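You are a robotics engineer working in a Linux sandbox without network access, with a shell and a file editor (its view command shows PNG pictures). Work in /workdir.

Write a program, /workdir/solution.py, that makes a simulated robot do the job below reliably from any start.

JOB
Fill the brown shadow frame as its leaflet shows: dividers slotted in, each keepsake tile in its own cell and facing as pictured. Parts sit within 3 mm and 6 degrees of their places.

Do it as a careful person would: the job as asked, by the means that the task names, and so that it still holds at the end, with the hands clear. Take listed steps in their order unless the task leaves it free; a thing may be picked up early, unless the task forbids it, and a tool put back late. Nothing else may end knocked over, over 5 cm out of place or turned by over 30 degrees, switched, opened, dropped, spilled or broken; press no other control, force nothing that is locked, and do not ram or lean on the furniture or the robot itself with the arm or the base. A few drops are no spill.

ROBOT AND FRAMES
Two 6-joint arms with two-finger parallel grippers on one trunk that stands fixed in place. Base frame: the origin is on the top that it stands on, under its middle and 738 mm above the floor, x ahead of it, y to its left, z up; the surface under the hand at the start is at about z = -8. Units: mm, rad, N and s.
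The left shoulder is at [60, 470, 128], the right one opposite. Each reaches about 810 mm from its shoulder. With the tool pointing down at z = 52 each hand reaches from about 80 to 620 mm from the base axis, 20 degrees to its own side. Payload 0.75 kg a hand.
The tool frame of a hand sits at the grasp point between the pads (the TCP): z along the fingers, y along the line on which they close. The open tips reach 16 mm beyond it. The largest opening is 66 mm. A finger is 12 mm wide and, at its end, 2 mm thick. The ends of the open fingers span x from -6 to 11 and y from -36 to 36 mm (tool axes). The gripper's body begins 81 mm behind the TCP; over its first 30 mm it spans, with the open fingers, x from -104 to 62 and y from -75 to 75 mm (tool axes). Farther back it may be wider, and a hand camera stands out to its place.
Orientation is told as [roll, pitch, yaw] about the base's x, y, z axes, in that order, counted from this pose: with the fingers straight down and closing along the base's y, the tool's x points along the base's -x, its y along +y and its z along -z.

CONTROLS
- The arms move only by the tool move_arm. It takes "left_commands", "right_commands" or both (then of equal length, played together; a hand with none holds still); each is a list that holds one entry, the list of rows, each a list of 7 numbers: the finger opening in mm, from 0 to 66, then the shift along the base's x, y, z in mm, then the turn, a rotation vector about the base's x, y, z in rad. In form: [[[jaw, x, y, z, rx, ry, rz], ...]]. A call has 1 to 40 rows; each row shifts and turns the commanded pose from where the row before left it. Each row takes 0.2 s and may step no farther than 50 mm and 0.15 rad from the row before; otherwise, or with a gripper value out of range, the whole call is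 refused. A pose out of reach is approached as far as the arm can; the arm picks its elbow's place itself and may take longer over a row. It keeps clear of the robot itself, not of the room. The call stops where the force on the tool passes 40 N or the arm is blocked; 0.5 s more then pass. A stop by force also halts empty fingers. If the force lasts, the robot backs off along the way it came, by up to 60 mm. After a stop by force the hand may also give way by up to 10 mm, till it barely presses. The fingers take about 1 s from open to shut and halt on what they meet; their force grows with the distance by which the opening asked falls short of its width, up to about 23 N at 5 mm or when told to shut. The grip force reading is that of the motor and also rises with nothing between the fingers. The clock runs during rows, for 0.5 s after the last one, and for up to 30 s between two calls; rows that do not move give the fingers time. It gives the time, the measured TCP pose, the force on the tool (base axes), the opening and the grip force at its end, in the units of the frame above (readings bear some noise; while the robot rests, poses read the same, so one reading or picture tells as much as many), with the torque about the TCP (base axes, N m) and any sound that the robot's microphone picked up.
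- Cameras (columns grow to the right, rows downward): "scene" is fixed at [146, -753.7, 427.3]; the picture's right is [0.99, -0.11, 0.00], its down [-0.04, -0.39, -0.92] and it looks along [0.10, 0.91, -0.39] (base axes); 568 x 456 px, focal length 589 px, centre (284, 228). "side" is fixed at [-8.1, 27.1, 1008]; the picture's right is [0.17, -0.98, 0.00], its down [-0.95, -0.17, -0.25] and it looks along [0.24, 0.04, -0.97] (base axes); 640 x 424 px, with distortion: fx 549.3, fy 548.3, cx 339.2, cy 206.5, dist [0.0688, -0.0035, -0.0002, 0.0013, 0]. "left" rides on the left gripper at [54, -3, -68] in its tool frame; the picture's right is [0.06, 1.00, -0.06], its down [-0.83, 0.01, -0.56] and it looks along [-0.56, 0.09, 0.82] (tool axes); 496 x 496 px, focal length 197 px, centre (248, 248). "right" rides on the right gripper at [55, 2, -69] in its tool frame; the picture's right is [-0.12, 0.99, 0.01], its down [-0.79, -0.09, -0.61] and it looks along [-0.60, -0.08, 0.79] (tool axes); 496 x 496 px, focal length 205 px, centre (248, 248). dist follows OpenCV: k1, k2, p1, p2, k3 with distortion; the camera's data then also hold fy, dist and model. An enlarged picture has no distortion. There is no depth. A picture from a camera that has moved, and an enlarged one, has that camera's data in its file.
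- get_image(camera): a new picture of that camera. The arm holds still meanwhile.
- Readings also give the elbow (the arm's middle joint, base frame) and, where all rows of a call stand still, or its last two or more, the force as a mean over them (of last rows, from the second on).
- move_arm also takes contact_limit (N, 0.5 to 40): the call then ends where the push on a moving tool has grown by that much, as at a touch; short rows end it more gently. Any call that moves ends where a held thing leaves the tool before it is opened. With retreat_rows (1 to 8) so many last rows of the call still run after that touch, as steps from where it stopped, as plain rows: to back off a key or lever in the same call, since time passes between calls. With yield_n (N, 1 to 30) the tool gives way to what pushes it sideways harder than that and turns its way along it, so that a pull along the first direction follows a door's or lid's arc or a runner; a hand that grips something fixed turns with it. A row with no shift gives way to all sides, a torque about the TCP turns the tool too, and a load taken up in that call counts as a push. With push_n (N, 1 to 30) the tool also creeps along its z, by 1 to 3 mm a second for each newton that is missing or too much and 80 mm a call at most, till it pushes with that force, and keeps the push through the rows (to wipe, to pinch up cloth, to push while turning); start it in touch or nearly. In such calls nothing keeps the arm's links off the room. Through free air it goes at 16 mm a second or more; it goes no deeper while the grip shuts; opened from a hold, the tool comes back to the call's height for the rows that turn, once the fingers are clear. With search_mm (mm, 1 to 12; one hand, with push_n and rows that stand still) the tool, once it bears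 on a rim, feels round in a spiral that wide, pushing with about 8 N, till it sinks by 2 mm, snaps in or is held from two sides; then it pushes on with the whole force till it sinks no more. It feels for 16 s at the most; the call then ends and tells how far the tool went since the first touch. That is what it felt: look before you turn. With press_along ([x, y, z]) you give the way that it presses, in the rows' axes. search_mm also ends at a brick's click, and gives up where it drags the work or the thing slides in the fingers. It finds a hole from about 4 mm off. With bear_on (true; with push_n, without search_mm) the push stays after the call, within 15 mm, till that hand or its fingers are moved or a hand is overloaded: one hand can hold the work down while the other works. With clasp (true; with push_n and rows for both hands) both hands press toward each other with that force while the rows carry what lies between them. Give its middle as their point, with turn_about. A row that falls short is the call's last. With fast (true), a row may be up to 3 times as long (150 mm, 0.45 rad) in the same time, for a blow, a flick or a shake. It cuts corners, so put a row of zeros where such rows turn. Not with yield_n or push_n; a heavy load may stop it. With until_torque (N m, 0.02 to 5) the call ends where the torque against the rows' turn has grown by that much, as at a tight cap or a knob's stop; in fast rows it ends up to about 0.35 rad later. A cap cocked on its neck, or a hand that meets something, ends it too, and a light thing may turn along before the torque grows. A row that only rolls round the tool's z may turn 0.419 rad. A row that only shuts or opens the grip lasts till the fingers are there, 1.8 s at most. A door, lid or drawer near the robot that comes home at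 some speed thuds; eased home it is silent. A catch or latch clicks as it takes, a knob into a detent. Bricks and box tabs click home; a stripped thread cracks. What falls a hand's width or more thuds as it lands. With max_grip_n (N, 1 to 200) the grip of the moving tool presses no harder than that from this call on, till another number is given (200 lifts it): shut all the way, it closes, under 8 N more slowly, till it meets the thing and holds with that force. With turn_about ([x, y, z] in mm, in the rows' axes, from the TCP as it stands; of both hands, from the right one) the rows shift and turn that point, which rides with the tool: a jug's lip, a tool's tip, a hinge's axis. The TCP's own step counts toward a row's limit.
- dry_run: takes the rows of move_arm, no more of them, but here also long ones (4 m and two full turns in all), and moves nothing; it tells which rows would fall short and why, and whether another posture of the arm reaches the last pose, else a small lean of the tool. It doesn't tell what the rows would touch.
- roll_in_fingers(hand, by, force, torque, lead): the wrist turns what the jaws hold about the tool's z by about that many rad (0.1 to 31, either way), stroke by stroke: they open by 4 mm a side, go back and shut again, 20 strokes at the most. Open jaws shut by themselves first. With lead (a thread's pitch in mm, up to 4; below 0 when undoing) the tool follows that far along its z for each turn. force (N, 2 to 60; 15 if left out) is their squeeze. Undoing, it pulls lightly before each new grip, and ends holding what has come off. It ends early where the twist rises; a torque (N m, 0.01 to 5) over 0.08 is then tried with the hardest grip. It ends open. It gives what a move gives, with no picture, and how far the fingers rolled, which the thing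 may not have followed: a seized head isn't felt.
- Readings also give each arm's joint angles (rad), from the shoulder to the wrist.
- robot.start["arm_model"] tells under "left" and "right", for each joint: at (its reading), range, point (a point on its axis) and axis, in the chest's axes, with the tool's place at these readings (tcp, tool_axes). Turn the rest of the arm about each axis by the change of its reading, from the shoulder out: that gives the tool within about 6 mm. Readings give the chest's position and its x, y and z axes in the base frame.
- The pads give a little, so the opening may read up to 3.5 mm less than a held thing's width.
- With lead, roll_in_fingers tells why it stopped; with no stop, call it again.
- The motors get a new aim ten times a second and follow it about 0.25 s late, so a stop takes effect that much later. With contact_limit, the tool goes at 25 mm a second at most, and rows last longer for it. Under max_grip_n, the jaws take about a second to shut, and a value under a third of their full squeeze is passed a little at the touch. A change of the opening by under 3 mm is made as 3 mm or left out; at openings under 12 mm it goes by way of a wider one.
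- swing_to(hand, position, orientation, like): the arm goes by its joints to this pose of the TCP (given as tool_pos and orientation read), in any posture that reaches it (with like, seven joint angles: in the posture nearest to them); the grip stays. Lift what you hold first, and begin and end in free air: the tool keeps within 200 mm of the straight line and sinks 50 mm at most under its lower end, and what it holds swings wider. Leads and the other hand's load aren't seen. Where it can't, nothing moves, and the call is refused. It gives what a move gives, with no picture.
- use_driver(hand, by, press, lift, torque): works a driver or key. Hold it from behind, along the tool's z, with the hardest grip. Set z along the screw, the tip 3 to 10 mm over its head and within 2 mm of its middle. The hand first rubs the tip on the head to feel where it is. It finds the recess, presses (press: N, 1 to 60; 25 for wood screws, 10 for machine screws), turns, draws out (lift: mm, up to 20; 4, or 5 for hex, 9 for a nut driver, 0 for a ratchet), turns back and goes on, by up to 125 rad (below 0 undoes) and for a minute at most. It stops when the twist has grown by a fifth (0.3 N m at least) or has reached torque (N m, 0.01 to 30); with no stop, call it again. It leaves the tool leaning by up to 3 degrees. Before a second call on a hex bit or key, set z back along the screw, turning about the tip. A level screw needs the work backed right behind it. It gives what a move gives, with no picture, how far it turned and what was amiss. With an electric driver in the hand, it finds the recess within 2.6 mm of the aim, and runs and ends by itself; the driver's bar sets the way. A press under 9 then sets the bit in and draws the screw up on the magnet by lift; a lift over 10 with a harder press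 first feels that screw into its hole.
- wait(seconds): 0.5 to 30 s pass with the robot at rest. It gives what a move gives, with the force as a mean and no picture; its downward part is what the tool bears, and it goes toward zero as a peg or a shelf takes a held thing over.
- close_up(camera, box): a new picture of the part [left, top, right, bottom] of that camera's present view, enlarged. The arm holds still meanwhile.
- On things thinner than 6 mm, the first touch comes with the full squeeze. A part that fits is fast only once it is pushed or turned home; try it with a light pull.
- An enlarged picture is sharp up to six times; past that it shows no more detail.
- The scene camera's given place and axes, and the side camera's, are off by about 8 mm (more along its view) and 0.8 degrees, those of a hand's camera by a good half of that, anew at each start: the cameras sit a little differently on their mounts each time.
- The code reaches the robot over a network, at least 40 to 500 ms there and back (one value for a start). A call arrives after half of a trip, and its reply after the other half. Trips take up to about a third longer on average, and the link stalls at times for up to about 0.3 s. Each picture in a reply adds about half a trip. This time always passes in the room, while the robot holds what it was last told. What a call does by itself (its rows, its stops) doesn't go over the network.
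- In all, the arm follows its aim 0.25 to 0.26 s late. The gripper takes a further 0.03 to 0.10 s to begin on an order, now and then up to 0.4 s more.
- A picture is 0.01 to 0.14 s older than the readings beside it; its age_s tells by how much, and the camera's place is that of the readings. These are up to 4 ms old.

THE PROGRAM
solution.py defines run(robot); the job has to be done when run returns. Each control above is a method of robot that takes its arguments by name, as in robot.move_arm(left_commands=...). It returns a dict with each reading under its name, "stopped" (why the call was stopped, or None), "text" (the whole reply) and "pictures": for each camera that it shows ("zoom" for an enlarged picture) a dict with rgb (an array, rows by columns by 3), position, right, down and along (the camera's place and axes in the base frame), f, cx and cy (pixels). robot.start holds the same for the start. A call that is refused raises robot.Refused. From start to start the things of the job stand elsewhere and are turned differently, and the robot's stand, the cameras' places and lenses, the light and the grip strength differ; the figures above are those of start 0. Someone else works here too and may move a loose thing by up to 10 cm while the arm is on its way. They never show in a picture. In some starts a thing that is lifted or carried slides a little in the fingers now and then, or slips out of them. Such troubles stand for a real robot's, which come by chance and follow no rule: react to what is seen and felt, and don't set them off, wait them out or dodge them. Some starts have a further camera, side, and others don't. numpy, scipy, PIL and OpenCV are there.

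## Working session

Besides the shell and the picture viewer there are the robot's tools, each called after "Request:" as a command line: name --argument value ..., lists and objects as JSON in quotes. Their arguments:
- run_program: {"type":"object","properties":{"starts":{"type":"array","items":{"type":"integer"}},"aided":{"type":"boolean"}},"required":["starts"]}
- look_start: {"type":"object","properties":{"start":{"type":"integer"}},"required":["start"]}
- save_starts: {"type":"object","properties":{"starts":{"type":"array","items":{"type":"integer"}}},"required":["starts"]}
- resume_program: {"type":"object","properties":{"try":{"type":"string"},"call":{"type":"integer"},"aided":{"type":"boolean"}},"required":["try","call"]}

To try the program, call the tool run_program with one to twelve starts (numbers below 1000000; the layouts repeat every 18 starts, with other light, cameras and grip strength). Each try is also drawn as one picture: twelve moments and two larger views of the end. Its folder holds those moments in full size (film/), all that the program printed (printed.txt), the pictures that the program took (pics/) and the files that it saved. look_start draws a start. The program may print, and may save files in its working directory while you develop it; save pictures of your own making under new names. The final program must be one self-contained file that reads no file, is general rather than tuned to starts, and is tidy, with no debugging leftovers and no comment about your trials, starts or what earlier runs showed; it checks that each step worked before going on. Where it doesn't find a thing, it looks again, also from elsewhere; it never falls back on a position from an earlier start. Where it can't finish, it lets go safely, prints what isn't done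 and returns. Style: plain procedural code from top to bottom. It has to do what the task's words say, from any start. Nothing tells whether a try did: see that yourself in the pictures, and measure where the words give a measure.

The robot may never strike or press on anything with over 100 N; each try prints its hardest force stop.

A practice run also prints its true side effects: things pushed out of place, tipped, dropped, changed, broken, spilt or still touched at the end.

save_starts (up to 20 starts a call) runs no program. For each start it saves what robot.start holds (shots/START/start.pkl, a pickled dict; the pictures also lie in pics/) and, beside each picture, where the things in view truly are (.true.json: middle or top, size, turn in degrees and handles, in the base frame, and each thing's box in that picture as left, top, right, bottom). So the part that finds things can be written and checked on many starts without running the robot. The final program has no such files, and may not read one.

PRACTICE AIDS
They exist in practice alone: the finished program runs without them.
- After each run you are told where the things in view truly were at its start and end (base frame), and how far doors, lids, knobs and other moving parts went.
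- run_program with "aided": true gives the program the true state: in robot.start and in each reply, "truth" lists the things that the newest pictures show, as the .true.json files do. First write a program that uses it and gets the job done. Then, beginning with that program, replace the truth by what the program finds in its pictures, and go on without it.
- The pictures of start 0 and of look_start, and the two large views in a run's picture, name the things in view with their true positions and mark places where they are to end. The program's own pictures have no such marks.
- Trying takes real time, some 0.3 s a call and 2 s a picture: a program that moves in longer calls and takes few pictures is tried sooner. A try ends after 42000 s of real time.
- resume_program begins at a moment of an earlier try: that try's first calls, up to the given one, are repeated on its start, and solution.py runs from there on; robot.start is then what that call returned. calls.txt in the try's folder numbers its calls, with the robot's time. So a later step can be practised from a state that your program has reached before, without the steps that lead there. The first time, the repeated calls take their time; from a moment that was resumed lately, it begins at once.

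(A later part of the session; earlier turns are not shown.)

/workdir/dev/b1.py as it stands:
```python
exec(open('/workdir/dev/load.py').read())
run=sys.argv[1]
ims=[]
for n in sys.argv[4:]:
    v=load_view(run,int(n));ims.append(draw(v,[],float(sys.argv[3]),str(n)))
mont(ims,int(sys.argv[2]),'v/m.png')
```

Request:
run_program --starts '[123,117,128,112,89,93,95,97,100,106,107,116]'

```text
start 123: the program ran to its end; ended at 1422 s after 669 calls; force stops 0; side effects: none; picture: runs/057_start123/film.png
truly, at the start (base frame, mm): shadow frame middle [214.0, 82.0, 5.0], turned -174.0 degrees; long divider middle [163.0, 283.0, 11.0], turned -52.0 degrees; short divider middle [215.0, 324.0, 11.0], turned 126.0 degrees; long divider middle [195.0, 307.0, 11.0], turned -52.0 degrees; short divider middle [254.0, 360.0, 11.0], turned 144.0 degrees; toy truck tile middle [205.0, -72.0, 10.0], turned -20.0 degrees; thread spool tile middle [289.0, -132.0, 12.0], turned 3.0 degrees; heart tile middle [53.0, -170.0, 9.0], turned -102.0 degrees; star tile middle [361.0, -49.0, 9.0], turned 144.0 degrees; photo block tile middle [375.0, -163.0, 9.0], turned 0.0 degrees; frame leaflet middle [498.0, 127.0, 124.0], turned -73.0 degrees; divider stand middle [208.0, 323.0, 0.0], turned -52.0 degrees
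truly, at the end (base frame, mm): shadow frame middle [214.0, 82.0, 5.0], turned -174.0 degrees; long divider middle [216.0, 60.0, 8.0], turned 6.0 degrees; short divider middle [241.0, 85.0, 8.0], turned -84.0 degrees; long divider middle [211.0, 104.0, 8.0], turned 6.0 degrees; short divider middle [185.0, 79.0, 8.0], turned 96.0 degrees; toy truck tile middle [213.0, 82.0, 15.0], turned -174.0 degrees; thread spool tile middle [274.0, 44.0, 17.0], turned 7.0 degrees; heart tile middle [162.0, 31.0, 14.0], turned -174.0 degrees; star tile middle [265.0, 132.0, 14.0], turned -175.0 degrees; photo block tile middle [153.0, 121.0, 14.0], turned -174.0 degrees; title cover middle [325.0, -467.0, 10.0], turned -49.0 degrees; yellow album page middle [400.0, -402.0, 11.0], turned -49.0 degrees; divider stand middle [204.0, 323.0, 0.0], turned -53.0 degrees; pink album page middle [250.0, -531.0, 11.0], turned -49.0 degrees; page rest middle [372.0, -521.0, 0.0], turned -49.0 degrees; teal album page middle [419.0, -576.0, 11.0], turned -49.0 degrees
The frame is filled as its leaflet shows.
r shLvr shLr loL.? loL.? shL.? shLvr shL.? heR.? spR.~? trL..~? phRv phL.? stL.?????????? pics 136 cpu 198

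start 117: the program ran to its end; ended at 1028 s after 553 calls; force stops 0; side effects: none; picture: runs/057_start117/film.png
truly, at the start (base frame, mm): shadow frame middle [217.0, 81.0, 11.0], turned -86.0 degrees; long divider middle [172.0, 261.0, 16.0], turned -76.0 degrees; short divider middle [244.0, 279.0, 16.0], turned 104.0 degrees; long divider middle [192.0, 265.0, 16.0], turned -77.0 degrees; short divider middle [280.0, 288.0, 16.0], turned 104.0 degrees; toy truck tile middle [369.0, -119.0, 15.0], turned 70.0 degrees; thread spool tile middle [100.0, -49.0, 18.0], turned 0.0 degrees; heart tile middle [388.0, -246.0, 14.0], turned -5.0 degrees; star tile middle [256.0, -189.0, 14.0], turned 161.0 degrees; photo block tile middle [318.0, -397.0, 14.0], turned 6.0 degrees; frame leaflet middle [520.0, 153.0, 124.0], turned -90.0 degrees; divider stand middle [226.0, 274.0, 6.0], turned -76.0 degrees
truly, at the end (base frame, mm): shadow frame middle [216.0, 83.0, 11.0], turned -85.0 degrees; long divider middle [237.0, 84.0, 13.0], turned -85.0 degrees; short divider middle [213.0, 109.0, 13.0], turned -175.0 degrees; long divider middle [195.0, 81.0, 13.0], turned -85.0 degrees; short divider middle [218.0, 56.0, 13.0], turned -175.0 degrees; toy truck tile middle [216.0, 83.0, 20.0], turned -85.0 degrees; thread spool tile middle [253.0, 140.0, 22.0], turned -85.0 degrees; heart tile middle [262.0, 34.0, 19.0], turned -85.0 degrees; star tile middle [170.0, 132.0, 19.0], turned -85.0 degrees; photo block tile middle [178.0, 26.0, 19.0], turned -85.0 degrees; divider stand middle [225.0, 274.0, 6.0], turned -76.0 degrees; title cover middle [358.0, -554.0, 15.0], turned -80.0 degrees; pink album page middle [262.0, -572.0,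 16.0], turned -80.0 degrees; yellow album page middle [453.0, -537.0, 16.0], turned -80.0 degrees; frame leaflet middle [520.0, 153.0, 124.0], turned -90.0 degrees; page rest middle [371.0, -626.0, 6.0], turned -80.0 degrees
The frame is filled as its leaflet shows.
r loL.? loL.? shL.? shL.? heR.? spL.? trRv trL.? phR.? stRv stL.?????????? pics 115 cpu 137

start 128: the program ran to its end; ended at 1330 s after 705 calls; force stops 0; side effects: none; picture: runs/057_start128/film.png
truly, at the start (base frame, mm): shadow frame middle [329.0, 18.0, 7.0], turned -87.0 degrees; long divider middle [143.0, 287.0, 13.0], turned -85.0 degrees; short divider middle [238.0, 283.0, 13.0], turned 115.0 degrees; long divider middle [203.0, 270.0, 13.0], turned -89.0 degrees; short divider middle [278.0, 288.0, 13.0], turned 97.0 degrees; toy truck tile middle [160.0, 17.0, 12.0], turned -121.0 degrees; thread spool tile middle [221.0, -190.0, 15.0], turned 18.0 degrees; heart tile middle [470.0, -302.0, 11.0], turned 97.0 degrees; star tile middle [359.0, -381.0, 11.0], turned 41.0 degrees; photo block tile middle [434.0, -169.0, 11.0], turned -161.0 degrees; divider stand middle [218.0, 281.0, 2.0], turned -83.0 degrees; frame leaflet middle [554.0, 118.0, 123.0], turned -76.0 degrees
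truly, at the end (base frame, mm): shadow frame middle [328.0, 17.0, 7.0], turned -87.0 degrees; long divider middle [305.0, 16.0, 10.0], turned -87.0 degrees; short divider middle [326.0, 46.0, 10.0], turned -177.0 degrees; long divider middle [350.0, 18.0, 10.0], turned -87.0 degrees; short divider middle [329.0, -12.0, 10.0], turned -177.0 degrees; toy truck tile middle [327.0, 17.0, 17.0], turned -87.0 degrees; thread spool tile middle [370.0, 76.0, 20.0], turned 93.0 degrees; heart tile middle [377.0, -38.0, 16.0], turned -87.0 degrees; star tile middle [280.0, 73.0, 16.0], turned -87.0 degrees; photo block tile middle [285.0, -42.0, 16.0], turned -87.0 degrees; pink album page middle [287.0, -511.0, 14.0], turned -104.0 degrees; divider stand middle [215.0, 284.0, 2.0], turned -83.0 degrees; title cover middle [375.0, -534.0, 13.0], turned -104.0 degrees; yellow album page middle [463.0, -556.0, 14.0], turned -104.0 degrees; page rest middle [356.0, -607.0, 2.0], turned -104.0 degrees; back cover middle [250.0, -657.0, 30.0], turned -104.0 degrees
The frame is filled as its leaflet shows.
r loL.? shLvr stLr loL.~? shL..~? shL...~~? heR..? spR[STOP stopped in row 5 (right hand): the ]v spL.? trR.? phR[STOP stopped in row 8 (right hand): the ]v phR.? stR.?????????? pics 128 cpu 156

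start 112: the program ran to its end; ended at 1474 s after 701 calls; force stops 0; side effects: none; picture: runs/057_start112/film.png
truly, at the start (base frame, mm): shadow frame middle [246.0, 50.0, 14.0], turned 10.0 degrees; long divider middle [121.0, 327.0, 1.0], turned -116.0 degrees; short divider middle [232.0, 268.0, 20.0], turned 62.0 degrees; long divider middle [173.0, 304.0, 20.0], turned -114.0 degrees; short divider middle [269.0, 248.0, 20.0], turned 62.0 degrees; toy truck tile middle [323.0, -209.0, 19.0], turned 23.0 degrees; thread spool tile middle [226.0, -309.0, 22.0], turned 119.0 degrees; heart tile middle [211.0, -207.0, 18.0], turned 151.0 degrees; star tile middle [313.0, -71.0, 18.0], turned -83.0 degrees; photo block tile middle [351.0, -367.0, 18.0], turned 76.0 degrees; divider stand middle [213.0, 278.0, 8.0], turned -118.0 degrees; frame leaflet middle [534.0, 16.0, 123.0], turned -78.0 degrees
truly, at the end (base frame, mm): shadow frame middle [243.0, 51.0, 14.0], turned 10.0 degrees; long divider middle [239.0, 75.0, 17.0], turned -170.0 degrees; short divider middle [214.0, 46.0, 17.0], turned 100.0 degrees; long divider middle [247.0, 28.0, 17.0], turned 10.0 degrees; short divider middle [273.0, 57.0, 17.0], turned -80.0 degrees; toy truck tile middle [244.0, 52.0, 24.0], turned 10.0 degrees; thread spool tile middle [176.0, 88.0, 27.0], turned -170.0 degrees; heart tile middle [294.0, 108.0, 23.0], turned 10.0 degrees; star tile middle [191.0, -6.0, 23.0], turned 10.0 degrees; photo block tile middle [311.0, 15.0, 23.0], turned 9.0 degrees; pink album page middle [277.0, -488.0, 19.0], turned -94.0 degrees; divider stand middle [212.0, 279.0, 8.0], turned -118.0 degrees; title cover middle [373.0, -494.0, 18.0],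 turned -94.0 degrees; yellow album page middle [470.0, -499.0, 19.0], turned -94.0 degrees; page rest middle [369.0, -564.0, 8.0], turned -94.0 degrees; back cover middle [268.0, -629.0, 35.0], turned -94.0 degrees
The frame is filled as its leaflet shows.
r loL.? loL......? shL..? shL[STOP stopped in row 5 (left hand): the h]vr shL.? heRv heL.? spR.? trR.? phR..? stR.?????????? pics 133 cpu 149

start 89: the program ran to its end; ended at 1159 s after 636 calls; force stops 0; side effects: none; picture: runs/057_start89/film.png
truly, at the start (base frame, mm): shadow frame middle [225.0, 49.0, 8.0], turned -99.0 degrees; long divider middle [165.0, 269.0, 13.0], turned -99.0 degrees; short divider middle [252.0, 234.0, 13.0], turned 80.0 degrees; long divider middle [203.0, 270.0, 13.0], turned -99.0 degrees; short divider middle [289.0, 227.0, 13.0], turned 80.0 degrees; toy truck tile middle [131.0, -320.0, 12.0], turned 97.0 degrees; thread spool tile middle [150.0, -199.0, 14.0], turned 136.0 degrees; heart tile middle [91.0, -30.0, 11.0], turned 178.0 degrees; star tile middle [217.0, -279.0, 11.0], turned 6.0 degrees; photo block tile middle [284.0, -106.0, 11.0], turned -63.0 degrees; frame leaflet middle [462.0, 18.0, 122.0], turned -91.0 degrees; divider stand middle [234.0, 237.0, 2.0], turned -100.0 degrees
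truly, at the end (base frame, mm): shadow frame middle [223.0, 48.0, 8.0], turned -99.0 degrees; long divider middle [202.0, 52.0, 10.0], turned -99.0 degrees; short divider middle [227.0, 75.0, 10.0], turned 171.0 degrees; long divider middle [243.0, 45.0, 10.0], turned -99.0 degrees; short divider middle [219.0, 22.0, 10.0], turned 171.0 degrees; toy truck tile middle [222.0, 49.0, 17.0], turned -99.0 degrees; thread spool tile middle [273.0, 95.0, 19.0], turned 81.0 degrees; heart tile middle [257.0, -12.0, 16.0], turned -100.0 degrees; star tile middle [188.0, 108.0, 16.0], turned -99.0 degrees; photo block tile middle [172.0, 2.0, 16.0], turned -98.0 degrees; pink album page middle [249.0, -505.0, 14.0], turned -100.0 degrees; title cover middle [344.0, -523.0, 13.0], turned -100.0 degrees; divider stand middle [234.0, 237.0, 2.0], turned -101.0 degrees; yellow album page middle [440.0, -540.0, 14.0], turned -100.0 degrees; page rest middle [331.0, -593.0, 3.0], turned -100.0 degrees; back cover middle [223.0, -647.0, 30.0], turned -100.0 degrees
The frame is filled as its leaflet shows.
r loL.? loL.? shL...? shL.? heRv heR..? spR.? trRv trR.? phR.? stRv stL.?????????? pics 123 cpu 133

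start 93: the program ran to its end; ended at 1276 s after 635 calls; force stops 0; side effects: none; picture: runs/057_start93/film.png
truly, at the start (base frame, mm): shadow frame middle [309.0, 76.0, 4.0], turned -54.0 degrees; long divider middle [244.0, 339.0, 10.0], turned -57.0 degrees; short divider middle [316.0, 360.0, 10.0], turned 105.0 degrees; long divider middle [290.0, 372.0, 10.0], turned -76.0 degrees; short divider middle [353.0, 370.0, 10.0], turned 105.0 degrees; toy truck tile middle [216.0, -164.0, 9.0], turned 166.0 degrees; thread spool tile middle [361.0, -101.0, 11.0], turned -84.0 degrees; heart tile middle [333.0, -279.0, 8.0], turned 106.0 degrees; star tile middle [297.0, -148.0, 8.0], turned 3.0 degrees; photo block tile middle [398.0, -198.0, 8.0], turned -162.0 degrees; frame leaflet middle [580.0, 139.0, 120.0], turned -86.0 degrees; divider stand middle [298.0, 355.0, -1.0], turned -75.0 degrees
truly, at the end (base frame, mm): shadow frame middle [306.0, 73.0, 4.0], turned -54.0 degrees; long divider middle [289.0, 60.0, 7.0], turned -54.0 degrees; short divider middle [290.0, 95.0, 7.0], turned -144.0 degrees; long divider middle [323.0, 85.0, 7.0], turned -54.0 degrees; short divider middle [322.0, 51.0, 7.0], turned -144.0 degrees; toy truck tile middle [306.0, 72.0, 13.0], turned -54.0 degrees; thread spool tile middle [309.0, 143.0, 16.0], turned 126.0 degrees; heart tile middle [373.0, 55.0, 12.0], turned -54.0 degrees; star tile middle [239.0, 91.0, 12.0], turned -54.0 degrees; photo block tile middle [303.0, 5.0, 12.0], turned -54.0 degrees; title cover middle [339.0, -432.0, 10.0], turned -91.0 degrees; pink album page middle [252.0, -431.0, 11.0], turned -91.0 degrees; divider stand middle [296.0, 355.0, -1.0],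 turned -75.0 degrees; yellow album page middle [425.0, -433.0, 11.0], turned -91.0 degrees; page rest middle [338.0, -509.0, 0.0], turned -91.0 degrees; back cover middle [250.0, -584.0, 27.0], turned -91.0 degrees
The frame is filled as its leaflet shows.
r loL.? loL.? shL.? shL..~? heRv heL.? spRv spL.? trR trRv trL.? phR.? stR.?????????? pics 128 cpu 131

start 95: the program ran to its end; ended at 1142 s after 609 calls; force stops 0; side effects: none; picture: runs/057_start95/film.png
truly, at the start (base frame, mm): shadow frame middle [170.0, 111.0, 10.0], turned -105.0 degrees; long divider middle [267.0, 342.0, 16.0], turned -86.0 degrees; short divider middle [352.0, 327.0, 16.0], turned 88.0 degrees; long divider middle [313.0, 328.0, 16.0], turned -92.0 degrees; short divider middle [391.0, 325.0, 16.0], turned 88.0 degrees; toy truck tile middle [163.0, -121.0, 15.0], turned -90.0 degrees; thread spool tile middle [336.0, -352.0, 17.0], turned -114.0 degrees; heart tile middle [412.0, -250.0, 14.0], turned -101.0 degrees; star tile middle [257.0, -138.0, 14.0], turned -178.0 degrees; photo block tile middle [36.0, -180.0, 14.0], turned -141.0 degrees; frame leaflet middle [494.0, 29.0, 122.0], turned -94.0 degrees; divider stand middle [332.0, 328.0, 5.0], turned -92.0 degrees
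truly, at the end (base frame, mm): shadow frame middle [167.0, 112.0, 10.0], turned -105.0 degrees; long divider middle [188.0, 106.0, 13.0], turned -105.0 degrees; short divider middle [174.0, 139.0, 13.0], turned 165.0 degrees; long divider middle [146.0, 117.0, 13.0], turned -104.0 degrees; short divider middle [160.0, 84.0, 13.0], turned 165.0 degrees; toy truck tile middle [166.0, 111.0, 20.0], turned -105.0 degrees; thread spool tile middle [223.0, 155.0, 22.0], turned -105.0 degrees; heart tile middle [194.0, 46.0, 19.0], turned -105.0 degrees; star tile middle [138.0, 176.0, 19.0], turned -105.0 degrees; photo block tile middle [111.0, 68.0, 19.0], turned -105.0 degrees; divider stand middle [323.0, 329.0, 5.0], turned -95.0 degrees; title cover middle [327.0, -487.0, 14.0], turned -93.0 degrees; pink album page middle [227.0, -482.0, 15.0], turned -93.0 degrees; yellow album page middle [426.0, -491.0, 15.0], turned -93.0 degrees; page rest middle [323.0, -564.0, 5.0], turned -93.0 degrees; back cover middle [221.0, -638.0, 31.0], turned -93.0 degrees
The frame is filled as its leaflet shows.
r loL.~? stLr loL.? shL.? shL.? heRv heR.? spRv spL.? trL.~? phR.? stRv stL.?????????? pics 122 cpu 140

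start 97: the program ran to its end; ended at 1067 s after 566 calls; force stops 0; side effects: none; picture: runs/057_start97/film.png
truly, at the start (base frame, mm): shadow frame middle [245.0, 93.0, 9.0], turned -65.0 degrees; long divider middle [2.0, 263.0, 15.0], turned -95.0 degrees; short divider middle [69.0, 246.0, 15.0], turned 85.0 degrees; long divider middle [28.0, 250.0, 15.0], turned -95.0 degrees; short divider middle [110.0, 243.0, 15.0], turned 85.0 degrees; toy truck tile middle [505.0, -214.0, 14.0], turned 122.0 degrees; thread spool tile middle [252.0, -227.0, 16.0], turned 179.0 degrees; heart tile middle [311.0, -111.0, 13.0], turned 39.0 degrees; star tile middle [225.0, -152.0, 13.0], turned -140.0 degrees; photo block tile middle [122.0, 6.0, 13.0], turned 39.0 degrees; frame leaflet middle [459.0, 221.0, 126.0], turned -68.0 degrees; divider stand middle [48.0, 248.0, 3.0], turned -95.0 degrees; title cover middle [362.0, -401.0, 12.0], turned -72.0 degrees; yellow album page middle [443.0, -375.0, 13.0], turned -72.0 degrees; pink album page middle [281.0, -427.0, 13.0], turned -72.0 degrees
truly, at the end (base frame, mm): shadow frame middle [241.0, 90.0, 9.0], turned -65.0 degrees; long divider middle [220.0, 80.0, 12.0], turned -65.0 degrees; short divider middle [229.0, 116.0, 12.0], turned -155.0 degrees; long divider middle [262.0, 100.0, 12.0], turned -65.0 degrees; short divider middle [253.0, 64.0, 12.0], turned -155.0 degrees; toy truck tile middle [241.0, 90.0, 19.0], turned -65.0 degrees; thread spool tile middle [258.0, 163.0, 21.0], turned -64.0 degrees; heart tile middle [308.0, 57.0, 18.0], turned -65.0 degrees; star tile middle [173.0, 124.0, 18.0], turned -65.0 degrees; photo block tile middle [223.0, 18.0, 18.0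], turned -65.0 degrees; pink album page middle [281.0, -427.0, 13.0], turned -72.0 degrees; title cover middle [362.0, -401.0, 12.0], turned -72.0 degrees; frame leaflet middle [459.0, 221.0, 126.0], turned -68.0 degrees; yellow album page middle [443.0, -375.0, 13.0], turned -72.0 degrees; page rest middle [385.0, -472.0, 3.0], turned -72.0 degrees; back cover middle [327.0, -569.0, 29.0], turned -72.0 degrees
The frame is filled as its leaflet shows.
r loL.? loL.? shL.? shL..? heR.? spRv spL.? trR.? phR.? stR...?????????? pics 115 cpu 128

start 100: the program ran to its end; ended at 1189 s after 564 calls; force stops 0; side effects: none; picture: runs/057_start100/film.png
truly, at the start (base frame, mm): shadow frame middle [174.0, 26.0, 7.0], turned -85.0 degrees; long divider middle [8.0, 243.0, 12.0], turned -66.0 degrees; short divider middle [91.0, 274.0, 12.0], turned 113.0 degrees; long divider middle [30.0, 266.0, 12.0], turned -70.0 degrees; short divider middle [125.0, 289.0, 12.0], turned 113.0 degrees; toy truck tile middle [214.0, -189.0, 11.0], turned 4.0 degrees; thread spool tile middle [37.0, -251.0, 14.0], turned 124.0 degrees; heart tile middle [306.0, -373.0, 10.0], turned -101.0 degrees; star tile middle [290.0, -179.0, 10.0], turned -50.0 degrees; photo block tile middle [72.0, -167.0, 10.0], turned -136.0 degrees; frame leaflet middle [468.0, 1.0, 121.0], turned -75.0 degrees; divider stand middle [73.0, 267.0, 2.0], turned -67.0 degrees
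truly, at the end (base frame, mm): shadow frame middle [173.0, 24.0, 7.0], turned -85.0 degrees; long divider middle [152.0, 22.0, 9.0], turned -85.0 degrees; short divider middle [176.0, -3.0, 9.0], turned -175.0 degrees; long divider middle [194.0, 26.0, 9.0], turned -85.0 degrees; short divider middle [171.0, 51.0, 9.0], turned -175.0 degrees; toy truck tile middle [173.0, 25.0, 16.0], turned -85.0 degrees; thread spool tile middle [210.0, 81.0, 18.0], turned -85.0 degrees; heart tile middle [219.0, -25.0, 15.0], turned -85.0 degrees; star tile middle [126.0, 73.0, 15.0], turned -85.0 degrees; photo block tile middle [136.0, -33.0, 15.0], turned -85.0 degrees; yellow album page middle [352.0, -530.0, 14.0], turned -71.0 degrees; title cover middle [269.0, -560.0, 12.0], turned -71.0 degrees; pink album page middle [185.0, -589.0, 14.0], turned -71.0 degrees; divider stand middle [73.0, 267.0, 2.0], turned -68.0 degrees; page rest middle [292.0, -627.0, 3.0], turned -71.0 degrees; green album page middle [400.0, -664.0, 14.0], turned -71.0 degrees
The frame is filled as its leaflet shows.
r loL.? loL.? shL.? shL.? heR.? spR...? trR.? phR.? stR..?????????? pics 112 cpu 128

start 106: the program ran to its end; ended at 1298 s after 639 calls; force stops 0; side effects: none; picture: runs/057_start106/film.png
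truly, at the start (base frame, mm): shadow frame middle [254.0, 66.0, 8.0], turned -78.0 degrees; long divider middle [-5.0, 265.0, 13.0], turned -106.0 degrees; short divider middle [56.0, 254.0, 13.0], turned 73.0 degrees; long divider middle [31.0, 254.0, 13.0], turned -106.0 degrees; short divider middle [92.0, 243.0, 13.0], turned 56.0 degrees; toy truck tile middle [280.0, -265.0, 12.0], turned -28.0 degrees; thread spool tile middle [274.0, -138.0, 14.0], turned 2.0 degrees; heart tile middle [165.0, -274.0, 11.0], turned 147.0 degrees; star tile middle [138.0, -39.0, 11.0], turned 148.0 degrees; photo block tile middle [9.0, -90.0, 11.0], turned 40.0 degrees; frame leaflet middle [407.0, 196.0, 120.0], turned -75.0 degrees; divider stand middle [38.0, 260.0, 3.0], turned -107.0 degrees
truly, at the end (base frame, mm): shadow frame middle [253.0, 66.0, 8.0], turned -77.0 degrees; long divider middle [273.0, 71.0, 10.0], turned -77.0 degrees; short divider middle [258.0, 40.0, 10.0], turned -167.0 degrees; long divider middle [232.0, 62.0, 10.0], turned -77.0 degrees; short divider middle [247.0, 93.0, 10.0], turned -167.0 degrees; toy truck tile middle [252.0, 66.0, 17.0], turned -77.0 degrees; thread spool tile middle [281.0, 127.0, 19.0], turned 103.0 degrees; heart tile middle [306.0, 24.0, 16.0], turned -78.0 degrees; star tile middle [200.0, 110.0, 16.0], turned -77.0 degrees; photo block tile middle [223.0, 5.0, 16.0], turned -78.0 degrees; title cover middle [343.0, -442.0, 12.0], turned -81.0 degrees; pink album page middle [259.0, -455.0, 13.0], turned -81.0 degrees; frame leaflet middle [407.0, 196.0, 120.0], turned -75.0 degrees; yellow album page middle [428.0, -429.0, 13.0], turned -81.0 degrees; page rest middle [355.0, -520.0, 3.0], turned -81.0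 degrees; back cover middle [282.0, -611.0, 29.0], turned -81.0 degrees
The frame is filled as its leaflet shows.
r loL.? loL.? shL..? shL.? heR..? spR spL.? trR..~? phRv phR.? stL.~?????????? pics 126 cpu 135

start 107: the program ran to its end; ended at 1051 s after 585 calls; force stops 0; side effects: none; picture: runs/057_start107/film.png
truly, at the start (base frame, mm): shadow frame middle [225.0, 49.0, 8.0], turned -99.0 degrees; long divider middle [165.0, 269.0, 13.0], turned -99.0 degrees; short divider middle [252.0, 234.0, 13.0], turned 80.0 degrees; long divider middle [203.0, 270.0, 13.0], turned -99.0 degrees; short divider middle [289.0, 227.0, 13.0], turned 80.0 degrees; toy truck tile middle [131.0, -320.0, 12.0], turned 97.0 degrees; thread spool tile middle [150.0, -199.0, 14.0], turned 136.0 degrees; heart tile middle [91.0, -30.0, 11.0], turned 178.0 degrees; star tile middle [217.0, -279.0, 11.0], turned 6.0 degrees; photo block tile middle [284.0, -106.0, 11.0], turned -63.0 degrees; frame leaflet middle [462.0, 18.0, 122.0], turned -91.0 degrees; divider stand middle [234.0, 237.0, 2.0], turned -100.0 degrees; pink album page middle [249.0, -505.0, 14.0], turned -100.0 degrees; title cover middle [344.0, -523.0, 13.0], turned -100.0 degrees
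truly, at the end (base frame, mm): shadow frame middle [218.0, 47.0, 8.0], turned -99.0 degrees; long divider middle [197.0, 50.0, 10.0], turned -99.0 degrees; short divider middle [223.0, 73.0, 10.0], turned 171.0 degrees; long divider middle [239.0, 44.0, 10.0], turned -99.0 degrees; short divider middle [214.0, 21.0, 10.0], turned 171.0 degrees; toy truck tile middle [218.0, 46.0, 17.0], turned -99.0 degrees; thread spool tile middle [268.0, 94.0, 19.0], turned 81.0 degrees; heart tile middle [252.0, -13.0, 16.0], turned -99.0 degrees; star tile middle [184.0, 106.0, 16.0], turned -99.0 degrees; photo block tile middle [168.0, 1.0, 16.0], turned -99.0 degrees; pink album page middle [249.0, -505.0, 14.0], turned -100.0 degrees; title cover middle [344.0, -523.0, 13.0], turned -100.0 degrees; divider stand middle [230.0, 238.0, 2.0], turned -100.0 degrees; yellow album page middle [440.0, -540.0, 14.0], turned -100.0 degrees; page rest middle [331.0, -593.0, 3.0], turned -100.0 degrees; back cover middle [223.0, -647.0, 30.0], turned -100.0 degrees
The frame is filled as its leaflet shows.
r loL.? loL.? shL.? shL..? heLv heR.? spR.? trRv trR.? phR..? stR.?????????? pics 118 cpu 131

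start 116: the program ran to its end; ended at 1211 s after 635 calls; force stops 0; side effects: none; picture: runs/057_start116/film.png
truly, at the start (base frame, mm): shadow frame middle [192.0, -27.0, 8.0], turned 173.0 degrees; long divider middle [274.0, 214.0, 13.0], turned -79.0 degrees; short divider middle [334.0, 229.0, 13.0], turned 109.0 degrees; long divider middle [313.0, 220.0, 13.0], turned -79.0 degrees; short divider middle [396.0, 243.0, 13.0], turned 107.0 degrees; toy truck tile middle [350.0, -161.0, 12.0], turned 120.0 degrees; thread spool tile middle [384.0, -390.0, 15.0], turned -48.0 degrees; heart tile middle [57.0, -152.0, 11.0], turned 45.0 degrees; star tile middle [174.0, -291.0, 11.0], turned -94.0 degrees; photo block tile middle [304.0, -255.0, 11.0], turned 109.0 degrees; divider stand middle [338.0, 226.0, 2.0], turned -73.0 degrees; frame leaflet middle [570.0, 74.0, 116.0], turned -82.0 degrees; pink album page middle [316.0, -533.0, 14.0], turned -124.0 degrees
truly, at the end (base frame, mm): shadow frame middle [190.0, -27.0, 8.0], turned 174.0 degrees; long divider middle [188.0, -49.0, 10.0], turned -6.0 degrees; short divider middle [218.0, -30.0, 10.0], turned 84.0 degrees; long divider middle [192.0, -4.0, 10.0], turned -6.0 degrees; short divider middle [162.0, -24.0, 10.0], turned 84.0 degrees; toy truck tile middle [190.0, -27.0, 17.0], turned 174.0 degrees; thread spool tile middle [242.0, -78.0, 20.0], turned -6.0 degrees; heart tile middle [128.0, -66.0, 16.0], turned 174.0 degrees; star tile middle [251.0, 12.0, 16.0], turned 174.0 degrees; photo block tile middle [138.0, 24.0, 16.0], turned 174.0 degrees; pink album page middle [316.0, -533.0, 14.0], turned -124.0 degrees; divider stand middle [336.0,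 230.0, 2.0], turned -72.0 degrees; title cover middle [387.0, -581.0, 12.0], turned -124.0 degrees; page rest middle [346.0, -641.0, 2.0], turned -124.0 degrees; back cover middle [234.0, -653.0, 30.0], turned -124.0 degrees; yellow album page middle [458.0, -630.0, 14.0], turned -124.0 degrees
The frame is filled as its leaflet shows.
r shLvr stLr stLr loL...? stLr loL...? shR.~? shL.? heR.? spR.? trR.? phR.? stR.?????????? pics 133 cpu 169
```

```bash
cd /workdir && for s in 128 112; do grep -B5 -A6 "^STOP" runs/057_start$s/log.txt | cut -c1-190; echo ------; done; grep -h "tile spool" runs/057_start{128,123,117,93}/log.txt | cut -c1-120
```

```text
  facing [2.45 2.94]
== pick spool right 0.1 [ 0.    3.7  44.71  0.    0.   90.  ]
hover 91 0.91 259 [ 0.05  0.9  -0.27  0.68  0.2   0.09]
shut 19.8 22.4 [-0.85  1.02  0.28 -0.    0.   -0.  ]
    hold 92 [0.68 0.83] 207 [ 0.16 -0.27 -0.33 -0.61 -0.05  0.04]
STOP stopped in row 5 (right hand): the held thing left the tool; the commanded pose is now the measured one []
set down False [189.4  -60.32  17.88]
tile spool 93 (0.85, 195, array([190.74, -70.65,  -7.21,  -0.17,  -0.09,  16.3 ]))
  facing [2.61 2.47]
== pick spool left 0.2 [  0.    -3.7   44.71   0.     0.   -90.  ]
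hover 94 0.79 259 [-0.18  0.41  0.23 -0.29  0.01 -0.02]
shut 19.0 22.4 [-0.04  0.32  1.42 -0.   -0.    0.  ]
--
tile photo 109 (1.0, 332, array([ 435.18, -167.94,   -8.73,   -0.14,   -0.23,   19.31]))
  facing [2.14 3.84]
== pick photo right 0.3 [ 0.    3.7  37.59  0.    0.   90.  ]
hover 110 0.92 349 [ 0.87  0.14  0.48  0.62 -0.54  0.03]
shut 34.1 34.3 [-0.5  -1.09 -1.27  0.    0.    0.01]
STOP stopped in row 8 (right hand): the held thing left the tool; the commanded pose is now the measured one []
set down False [ 433.31 -168.85   23.91]
tile photo 111 (0.99, 297, array([ 432.65, -170.01,   -8.87,   -0.04,   -0.03,   18.46]))
  facing [2.05 3.86]
== pick photo right 1.0 [  0.    -3.7   37.59   0.     0.   -90.  ]
hover 112 0.89 350 [-0.34 -1.07  1.06 -0.93 -0.04  0.09]
shut 34.1 34.3 [-0.92  0.66 -0.16 -0.01  0.   -0.  ]
------
seated? short 70 [0.85 0.85 0.85 0.85] [-0.63 -0.23  0.3  -0.07 -0.05 -0.02]
== pick short left 0.2 [ -3.7    0.    26.51   0.     0.   180.  ]
hover 72 0.66 238 [ 0.9   0.54 -0.32  0.05 -0.04 -0.14]
shut 2.0 3.2 [-1.2  -0.53 -0.87  0.    0.    0.  ]
  stays? stand 0.94 0.87
STOP stopped in row 5 (left hand): the held thing left the tool; the commanded pose is now the measured one []
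set down False [273.71 141.79  72.01]
relocate stand 74 0.7950236797332764 0.9747368421052631 [ 0.06  1.39  0.34 -0.1   0.23  0.05]
  divider long True 44 0.63 206 [254.75  -3.08   6.91]
  divider short True 43 0.92 205 [291.42 211.96  -1.76]
== pick short left 8.2 [-58.38 -10.96  11.88  88.87  11.29  11.17]
hover 77 0.93 160 [-0.82 -1.46  0.88  0.02 -0.18 -0.41]
------
tile spool 90 (0.9, 243, array([ 222.25, -189.03,   -6.34,    0.2 ,    0.05, -161.1 ]))
tile spool 93 (0.85, 195, array([190.74, -70.65,  -7.21,  -0.17,  -0.09,  16.3 ]))
tile spool 99 (0.91, 246, array([ 288.26, -132.81,   -7.48,   -0.01,    0.06,    3.1 ]))
tile spool 76 (0.9, 237, array([ 99.63, -48.82,  -1.87,  -0.13,  -0.08,  -0.84]))
tile spool 80 (0.94, 241, array([ 363.67, -100.62,   -8.39,   -0.3 ,   -0.24,   95.52]))
tile spool 83 (0.91, 237, array([189.64,   0.79,  -9.22,  -0.13,  -0.41,  -0.19]))
```

View /workdir/runs/057_start128/film.png

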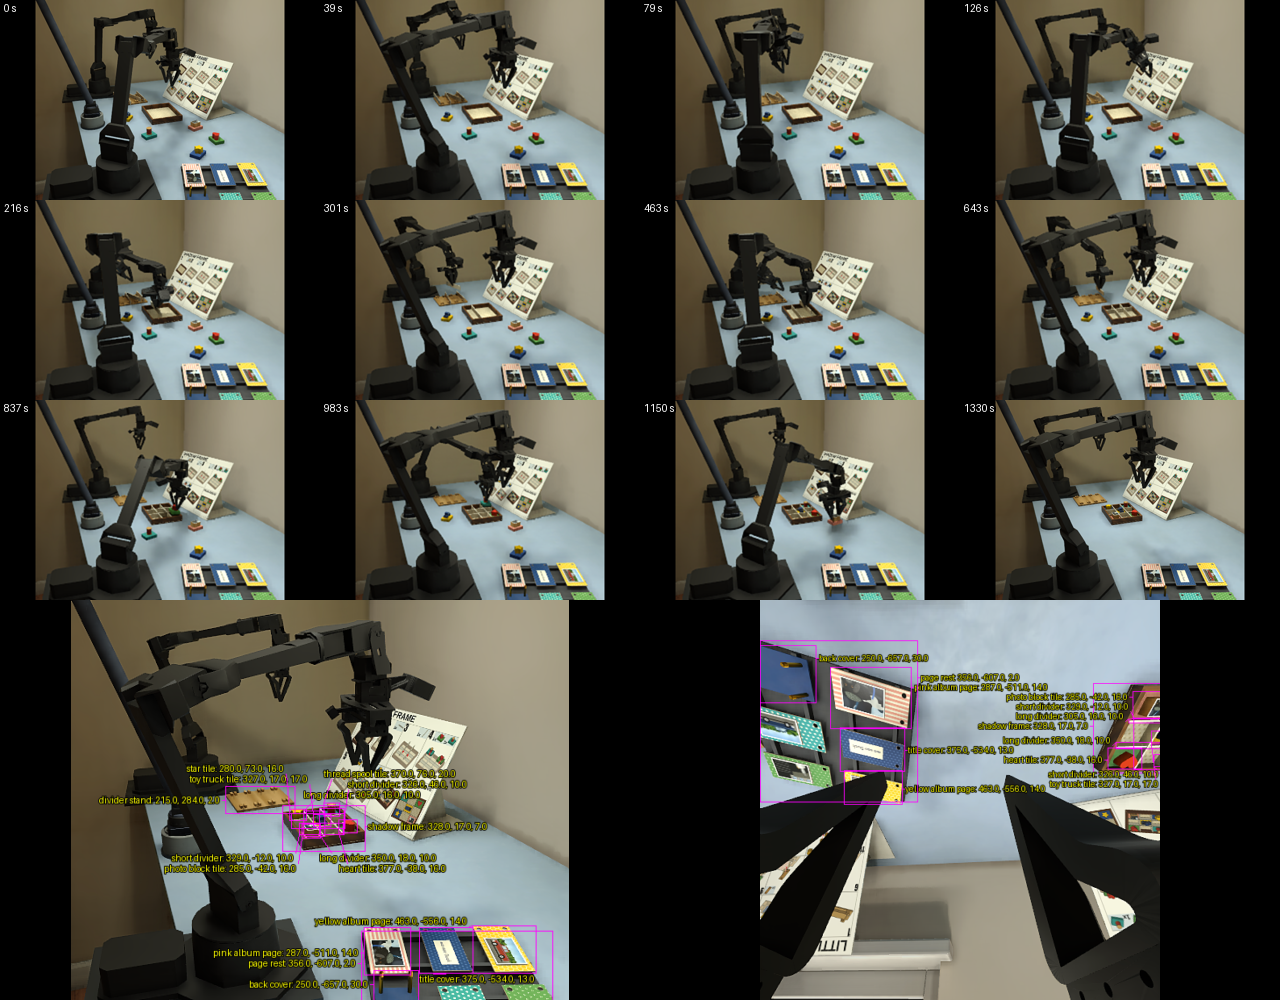

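```bash
cd /workdir && grep -n "^plan" runs/057_start128/log.txt; head -32 runs/057_start128/log.txt | cut -c1-150 | tail -16; python3 dev/b1.py runs/057_start128 3 0.85 90 91 93 94 26 27
```

```text
22:plan [0.12 0.06 0.13 0.18 0.17] heart0/0 spool2/0 truck4/0 photo6/0 star8/0
cal right 25 0.99 1014 [ 0.4   0.21  0.32 -0.   -0.   -0.  ]
fingers 26 0.7636363636363637 [ 0.15  0.78 -0.17] [-0.14 -0.03 -0.42]
calibrated [0.89 0.44 0.74 0.52 2.75 0.84 0.9  0.8  1.28 1.06 0.68 1.16 1.01 1.13 0.84] [329.23  19.99  -6.94] 93.58148676645978 187.20548454884536 [a
way round -458.9731183407009 -86.41851323354024
leaflet [0.52, 0.52, 0.11, 0.14]
plan [0.12 0.06 0.13 0.18 0.17] heart0/0 spool2/0 truck4/0 photo6/0 star8/0
relocate stand 28 0.8148143291473389 0.8427672955974843 [ 4.02  0.95 -0.02  0.   -0.   -7.37]
  divider long False 49 0.73 513 [141.2  287.77  12.35]
  divider long False 49 0.77 511 [202.1  271.48  13.29]
  divider short False 41 0.78 370 [276.48 290.03  13.18]
  divider short False 41 0.68 405 [236.3  284.87  12.88]
== pick long left 1.1 [ -7.54   0.    23.87 -22.44   0.   178.6 ]
hover 31 0.63 319 [-0.44 -0.13  1.49 -0.45 -0.17  0.02]
shut 2.2 3.1 [ 0.14 -1.38  0.59 -0.   -0.   -0.01]
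  stays? stand 0.9 0.94
    frame 33 0.9 502 [-0.6  -0.5  -0.4   0.5   0.08 -0.09]
```

View /workdir/v/m.png

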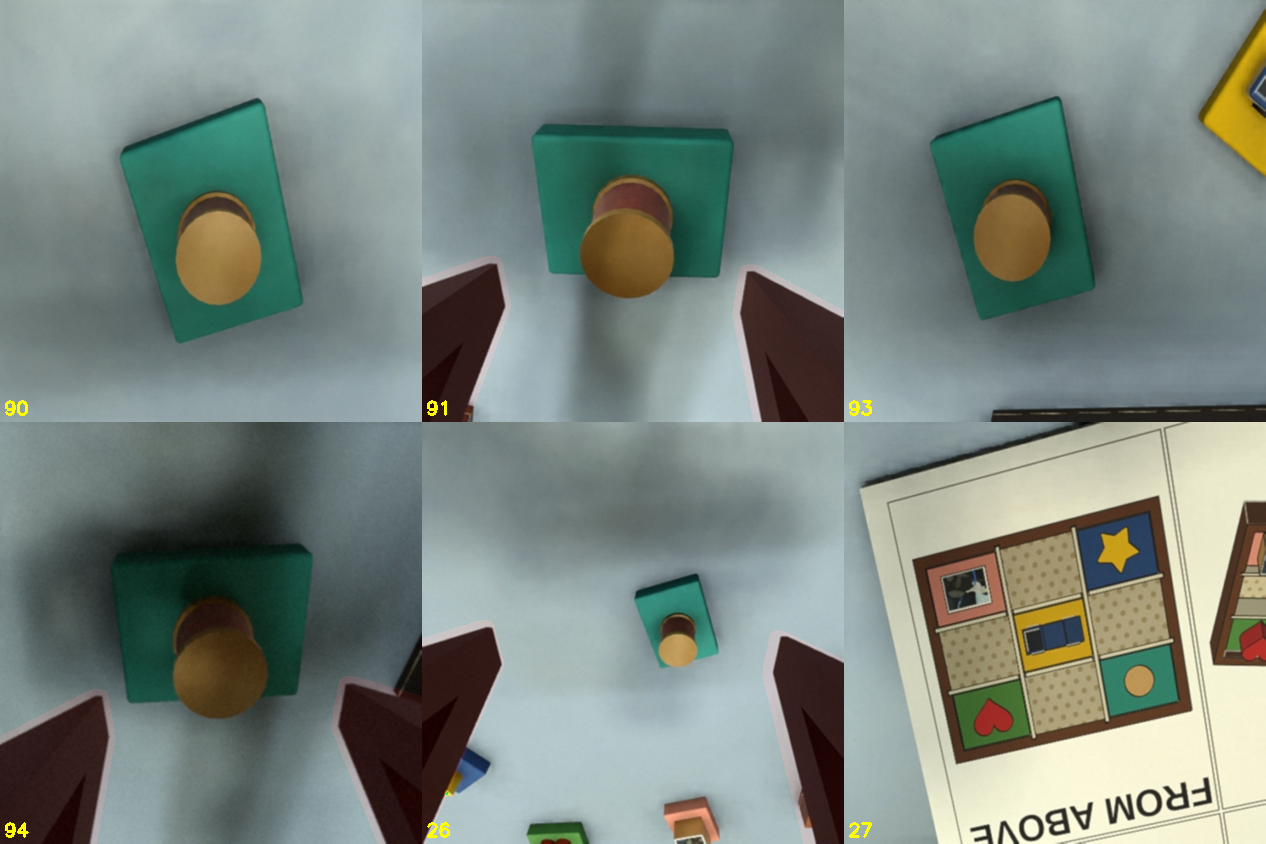

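```bash
cd /workdir && python3 build.py final && python3 dev/undef.py; wc solution.py; grep -n "DEV\|log(\|print(\|open(\|pickle" solution.py; awk 'length>132' solution.py | wc -l; cat src/45_scanning.py src/50_calib.py
```

```text
unused ['run']
 1870 12642 96125 solution.py
469:    r, g, b = np.moveaxis(np.log(np.asarray(rgb, np.float32) + 25), -1, 0)
585:    for spread in np.geomspace(spread, 0.8, int(2.5 * np.log(spread)) + 2):
738:            light = np.moveaxis(np.log(picture + 25), -1, 0).copy()
1863:            print("The frame, its leaflet or the dividers' stand could not be made out.")
1865:        print("The robot refused a call:", refusal)
1870:    print("Not in the frame: " + ", ".join(names) + "." if names else "The frame is filled as its leaflet shows.")
3
# ---------------------------------------------------------------- scanning pictures for things


def likeness_map(picture, clear, pattern):
    """How much each part of a picture looks like a pattern, from -1 to 1; faint and hidden parts count for less."""
    tone, pattern = tones(picture), tones(pattern)
    tone[~clear] = np.median(tone[clear], axis=0) if clear.any() else 0
    tone, pattern = tone - tone.mean((0, 1)), pattern - pattern.mean((0, 1))
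    strength = cv2.matchTemplate(tone, pattern, cv2.TM_CCORR) / np.sum(pattern ** 2)
    return cv2.matchTemplate(tone, pattern, cv2.TM_CCOEFF_NORMED) * np.clip(2 * np.abs(strength), 0, 1)


def scan(view, thing, others, reach, turns, pitch):
    """Copies of a thing, shifted and turned over the table to wherever the view looks like it."""
    eye, middle, found = view["pose"][:3, 3], corners(thing).mean(0), []
    blur = 0.4 * pitch * view["f"] / norm(middle - eye)
    view = dict(view, image=cv2.GaussianBlur(view["image"], (0, 0), blur))
    for turn in turns:
        turned = dict(thing, pose=nudged(thing["pose"], np.r_[0, 0, 0, 0, 0, turn], middle))
        plane = shift(*middle) @ spin(0, 0, yaw_of(turned["pose"]))
        ways = corners(turned) - eye
        outline = apply(inv(plane), eye + ways * (middle[2] - eye[2]) / ways[:, 2:])
        half, extra = (np.abs(outline[:, :2]).max(0) / pitch).astype(int) + 3, int(reach / pitch)
        xs, ys = (np.arange(-n, n + 1) * pitch for n in half)
        points = apply(plane, grid(ys, xs, (0,))[:, (1, 0, 2)])
        pattern = cast([turned] + others, eye, unit(points - eye))[1].reshape(len(ys), len(xs), 3)
        picture, clear = plane_picture(view, plane, *(np.arange(-n, n + 1) * pitch for n in half + extra))
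        likeness = likeness_map(picture, clear, cv2.GaussianBlur(pattern, (0, 0), 0.7))
        for row, column in np.argwhere((likeness > 0.28) & (likeness == cv2.dilate(likeness, np.ones((7, 21))))):
            step = plane[:3, :3] @ (column - extra, row - extra, 0) * pitch
            found.append(dict(turned, pose=shift(*step) @ turned["pose"], likeness=float(likeness[row, column])))
    return found


def stripes(views, place, flat, scale):
    """Dividers that rest at the height of a place, wherever the views show a pale stripe with their length and notches."""
    xs, ys, found = np.arange(-220, 221, 2), np.arange(-140, 141), []
    top, inner = (3 * scale, int(9.5 * scale)) if flat else (DIVIDER_HEIGHT * scale, 0)
    posture = shift(0, DIVIDER_HEIGHT * scale / 2, top / 2) @ ON_EDGE if flat else np.eye(4)
    along = np.abs(np.arange(-100, 101, 2)) / scale
    patterns = {"long": (along < HALF_LENGTH["long"]) - 6.0 * (np.abs(along - GROOVE_X) < 2),
                "short": (along < HALF_LENGTH["short"]) - 6.0 * flat * (np.abs(along - GROOVE_Y) < 2)}
    for turn in np.arange(0, np.pi, 0.016):
        plane, paleness = shift(*place) @ spin(0, 0, turn), -0.4
        for view in views:
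            picture, clear = plane_picture(view, plane @ shift(0, 0, top), xs, ys)
            light = np.moveaxis(np.log(picture + 25), -1, 0).copy()
            steps = [(np.roll(light, side * inner, 1) - np.roll(light, side * (inner + 3 + flat), 1)).max(0) for side in (-1, 1)]
            paleness += np.clip(np.minimum(*steps) / 0.12, 0, 1) * clear / len(views)
        for kind, pattern in patterns.items():
            likeness = cv2.filter2D(paleness, -1, pattern[None], borderType=cv2.BORDER_CONSTANT)
            for row, column in np.argwhere((likeness > 21) & (likeness == cv2.dilate(likeness, np.ones((9, 61))))):
                where = plane @ shift(xs[column], ys[row], 0) @ posture
                found.append(dict(make_thing(kind, where, scale), likeness=likeness[row, column]))
    return found


def same_place(thing, other):
    offset = (middle_of(thing) - middle_of(other)) @ rot((0, 0, yaw_of(other["pose"])))
    return np.all(np.abs(offset[:2]) < ((100, 8) if thing["kind"] in HALF_LENGTH else 30))


def distinct(things, count):
    """The likeliest of each group of things that lie in much the same place, best first."""
    kept = []
    for thing in sorted(things, key=lambda thing: -thing["likeness"]):
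        if not any(same_place(thing, other) for other in kept):
            kept.append(thing)
        if len(kept) == count:
            break
    return kept


def spot(views, thing, places, turns, pitch):
    """Scan round each of these places in the two views that show it best."""
    found, spread = [], norm(np.ptp(corners(thing), axis=0)) / 4 + 40
    for x, y in places:
        placed = dict(thing, pose=pose(thing["pose"][:3, :3], (x, y, thing["pose"][2, 3])))
        area = placed["pose"][:3, 3] + spread * grid(*[np.linspace(-1, 1, 5)] * 2, (0,))
        shares = [is_clear(view, pixels(view, area)).mean() - norm(area[12] - view["pose"][:3, 3]) / 2000 for view in views]
        for k in np.argsort(shares)[-2:]:
            found += scan(views[k], placed, [], 100, turns, pitch) if shares[k] > -0.1 else []
    return distinct(found, 4)
# ---------------------------------------------------------------- calibration


def solve_calibration(arms, sightings, fingers, frame):
    """Joint offsets, camera mounts, and the frame's pose and scale that explain the sightings. Gives their misses too."""
    def unpack(x):
        mounts = [pose(rot(x[k + 9:k + 12]), x[k + 6:k + 9]) for k in (0, 12)]
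        return ({name: (x[12 * k:12 * k + 6], arms[name]["told_mount"] @ mounts[k]) for k, name in enumerate(arms)},
                pose(rot((0, 0, x[27])), x[24:27]), x[28])

    def misses(x):
        guess, where, scale = unpack(x)
        rows = []
        for name, q, seen in sightings:
            camera = forward(arms[name], q + guess[name][0])[0] @ guess[name][1]
            rows.append(difference(camera @ pose(seen[:3, :3], seen[:3, 3] * scale), where) / np.repeat((0.6, 0.003), 3))
        for name, seen in fingers.items():
            rows.append(difference(guess[name][1] @ seen, shift(0, 0, TIP_Z)) / (0.15, 0.1, 0.15, 0.01, 0.03, 0.01))
        return np.r_[np.ravel(rows), (x - usual) / doubt]

    doubt = np.r_[np.tile(np.r_[0.025, 0.015, 0.015, 0.06, 0.04, 0.02, 6, 6, 6, 0.01, 0.01, 0.01], 2), 99, 99, 8, 1, 0.07]
    usual = np.r_[np.zeros(24), frame["pose"][:2, 3], -5, yaw_of(frame["pose"]), 1]
    x = least_squares(misses, usual, x_scale=doubt, max_nfev=6).x
    result = least_squares(misses, x, x_scale=doubt, loss="soft_l1", f_scale=2.5, max_nfev=12)
    guess, where, scale = unpack(result.x)
    for name, arm in arms.items():
        arm["offset"], arm["mount"] = guess[name]
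    return make_thing("frame", where, scale), norm(result.fun[:6 * len(sightings)].reshape(-1, 6), axis=1)


def sight_fingers(arm):
    """Where the middle of the fingertips lies in the camera's frame, or None."""
    tool = tool_pose(arm)
    view = look(arm, apply(tool, [finger_points(arm["opening"], side, 0)[0] for side in (-1, 1)]), 35)
    view = dict(view, pose=arm["mount"], clear=np.ones_like(view["clear"]))
    model = dict(shape=fingers_shape(arm["opening"]), pose=np.eye(4), scale=1.0)
    motions = np.array([shift(*step) for step in grid(*[np.arange(-8.0, 9.0)] * 3)])
    model["pose"] = motions[match([view], model, [], motions, 0.9).argmax()]
    model = fit([view], model, [], (3, 3, 3, 0.01, 0.003, 0.01), 5)
    log("fingers", view["n"], model["score"], model["pose"][:3, 3], rotvec(model["pose"][:3, :3]) * 57)  # DEV
    return inv(arm["mount"]) @ model["pose"] @ shift(0, 0, TIP_Z) if model["score"] > 0.45 else None


def way_round(view, frame):
    """Above 0 where the frame's pose is the right way round. Its ends differ only in the lining's dots, which are off centre."""
    xs, ys = np.arange(-60, 60.1, 0.5), np.arange(-45, 45.1, 0.5)
    picture, clear = plane_picture(view, placement(frame) @ shift(0, 0, FLOOR), xs, ys)
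    light, (x, y) = tones(picture)[..., 0], np.meshgrid(xs, ys)
    columns, rows = 2 * np.pi * x / DOT_PITCH[0], 2 * np.pi * y / DOT_PITCH[1]
    odd = (np.sin(2 * rows) - 2 * np.cos(columns) * np.sin(rows)) * np.exp(-(x / 35) ** 2 - (y / 25) ** 2)
    return float(np.mean((light - cv2.GaussianBlur(light, (0, 0), 10)) * clear * odd))


CALIBRATION_EYES = [(200, 150, 380, -0.3), (170, 40, 330, 0.6), (190, 215, 270, 0.5), (270, 250, 250, -0.8),
                    (200, 165, 320, -2.0), (250, 80, 300, -2.1), (220, 60, 220, -1.2), (150, 130, 230, -0.3)]


def calibrate(world, frame):
    """Look at the frame from several places with each hand. Gives the frame as measured, or None if that failed."""
    arms, sightings, fingers, sense = world["arms"], [], {}, 0
    for name, arm in arms.items():
        park(world, arm["other"])
        for x, y, z, yaw in CALIBRATION_EYES:
            eye = np.array([min(x, frame["pose"][0, 3] + 30), y * arm["side"], z])
            if not glide(arm, facing(arm, eye, frame["pose"][:3, 3], yaw * arm["side"])):
                continue
            known = sum(seen[0] == name for seen in sightings) >= 3
            view = look(arm, corners(frame), 12 if known else 40)
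            found = locate([view], frame, [], np.repeat((20, 0.08), 3), *((10, 0.03) if known else (45, 0.15)))
            log("cal", name, view["n"], round(found["score"], 2), found["count"], difference(found["pose"], frame["pose"]))  # DEV
            if found["score"] > 0.8:
                seen, sense = inv(view["pose"]) @ found["pose"], sense + way_round(view, found)
                sightings.append((name, view["q"], pose(seen[:3, :3], seen[:3, 3] / frame["scale"])))
                frame = solve_calibration(arms, sightings, fingers, frame)[0]
        glide(arm, pointing_down(150, 200 * arm["side"], 170, 0))
        seen = sight_fingers(arm)
        if seen is not None:
            fingers[name] = seen
    frame, misses = solve_calibration(arms, sightings, fingers, frame)
    log("calibrated", misses, frame["pose"][:3, 3], np.degrees(yaw_of(frame["pose"])), frame["scale"] * 184, [np.degrees(a["offset"]) for a in arms.values()])  # DEV
    frame["pose"] = frame["pose"] @ HALF_TURN if sense < 0 else frame["pose"]
    log("way round", 1e4 * sense, np.degrees(yaw_of(frame["pose"])))  # DEV
    good = [seen[0] for seen, miss in zip(sightings, misses) if miss < 6]
    return frame if all(good.count(name) >= 5 for name in arms) else None
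```

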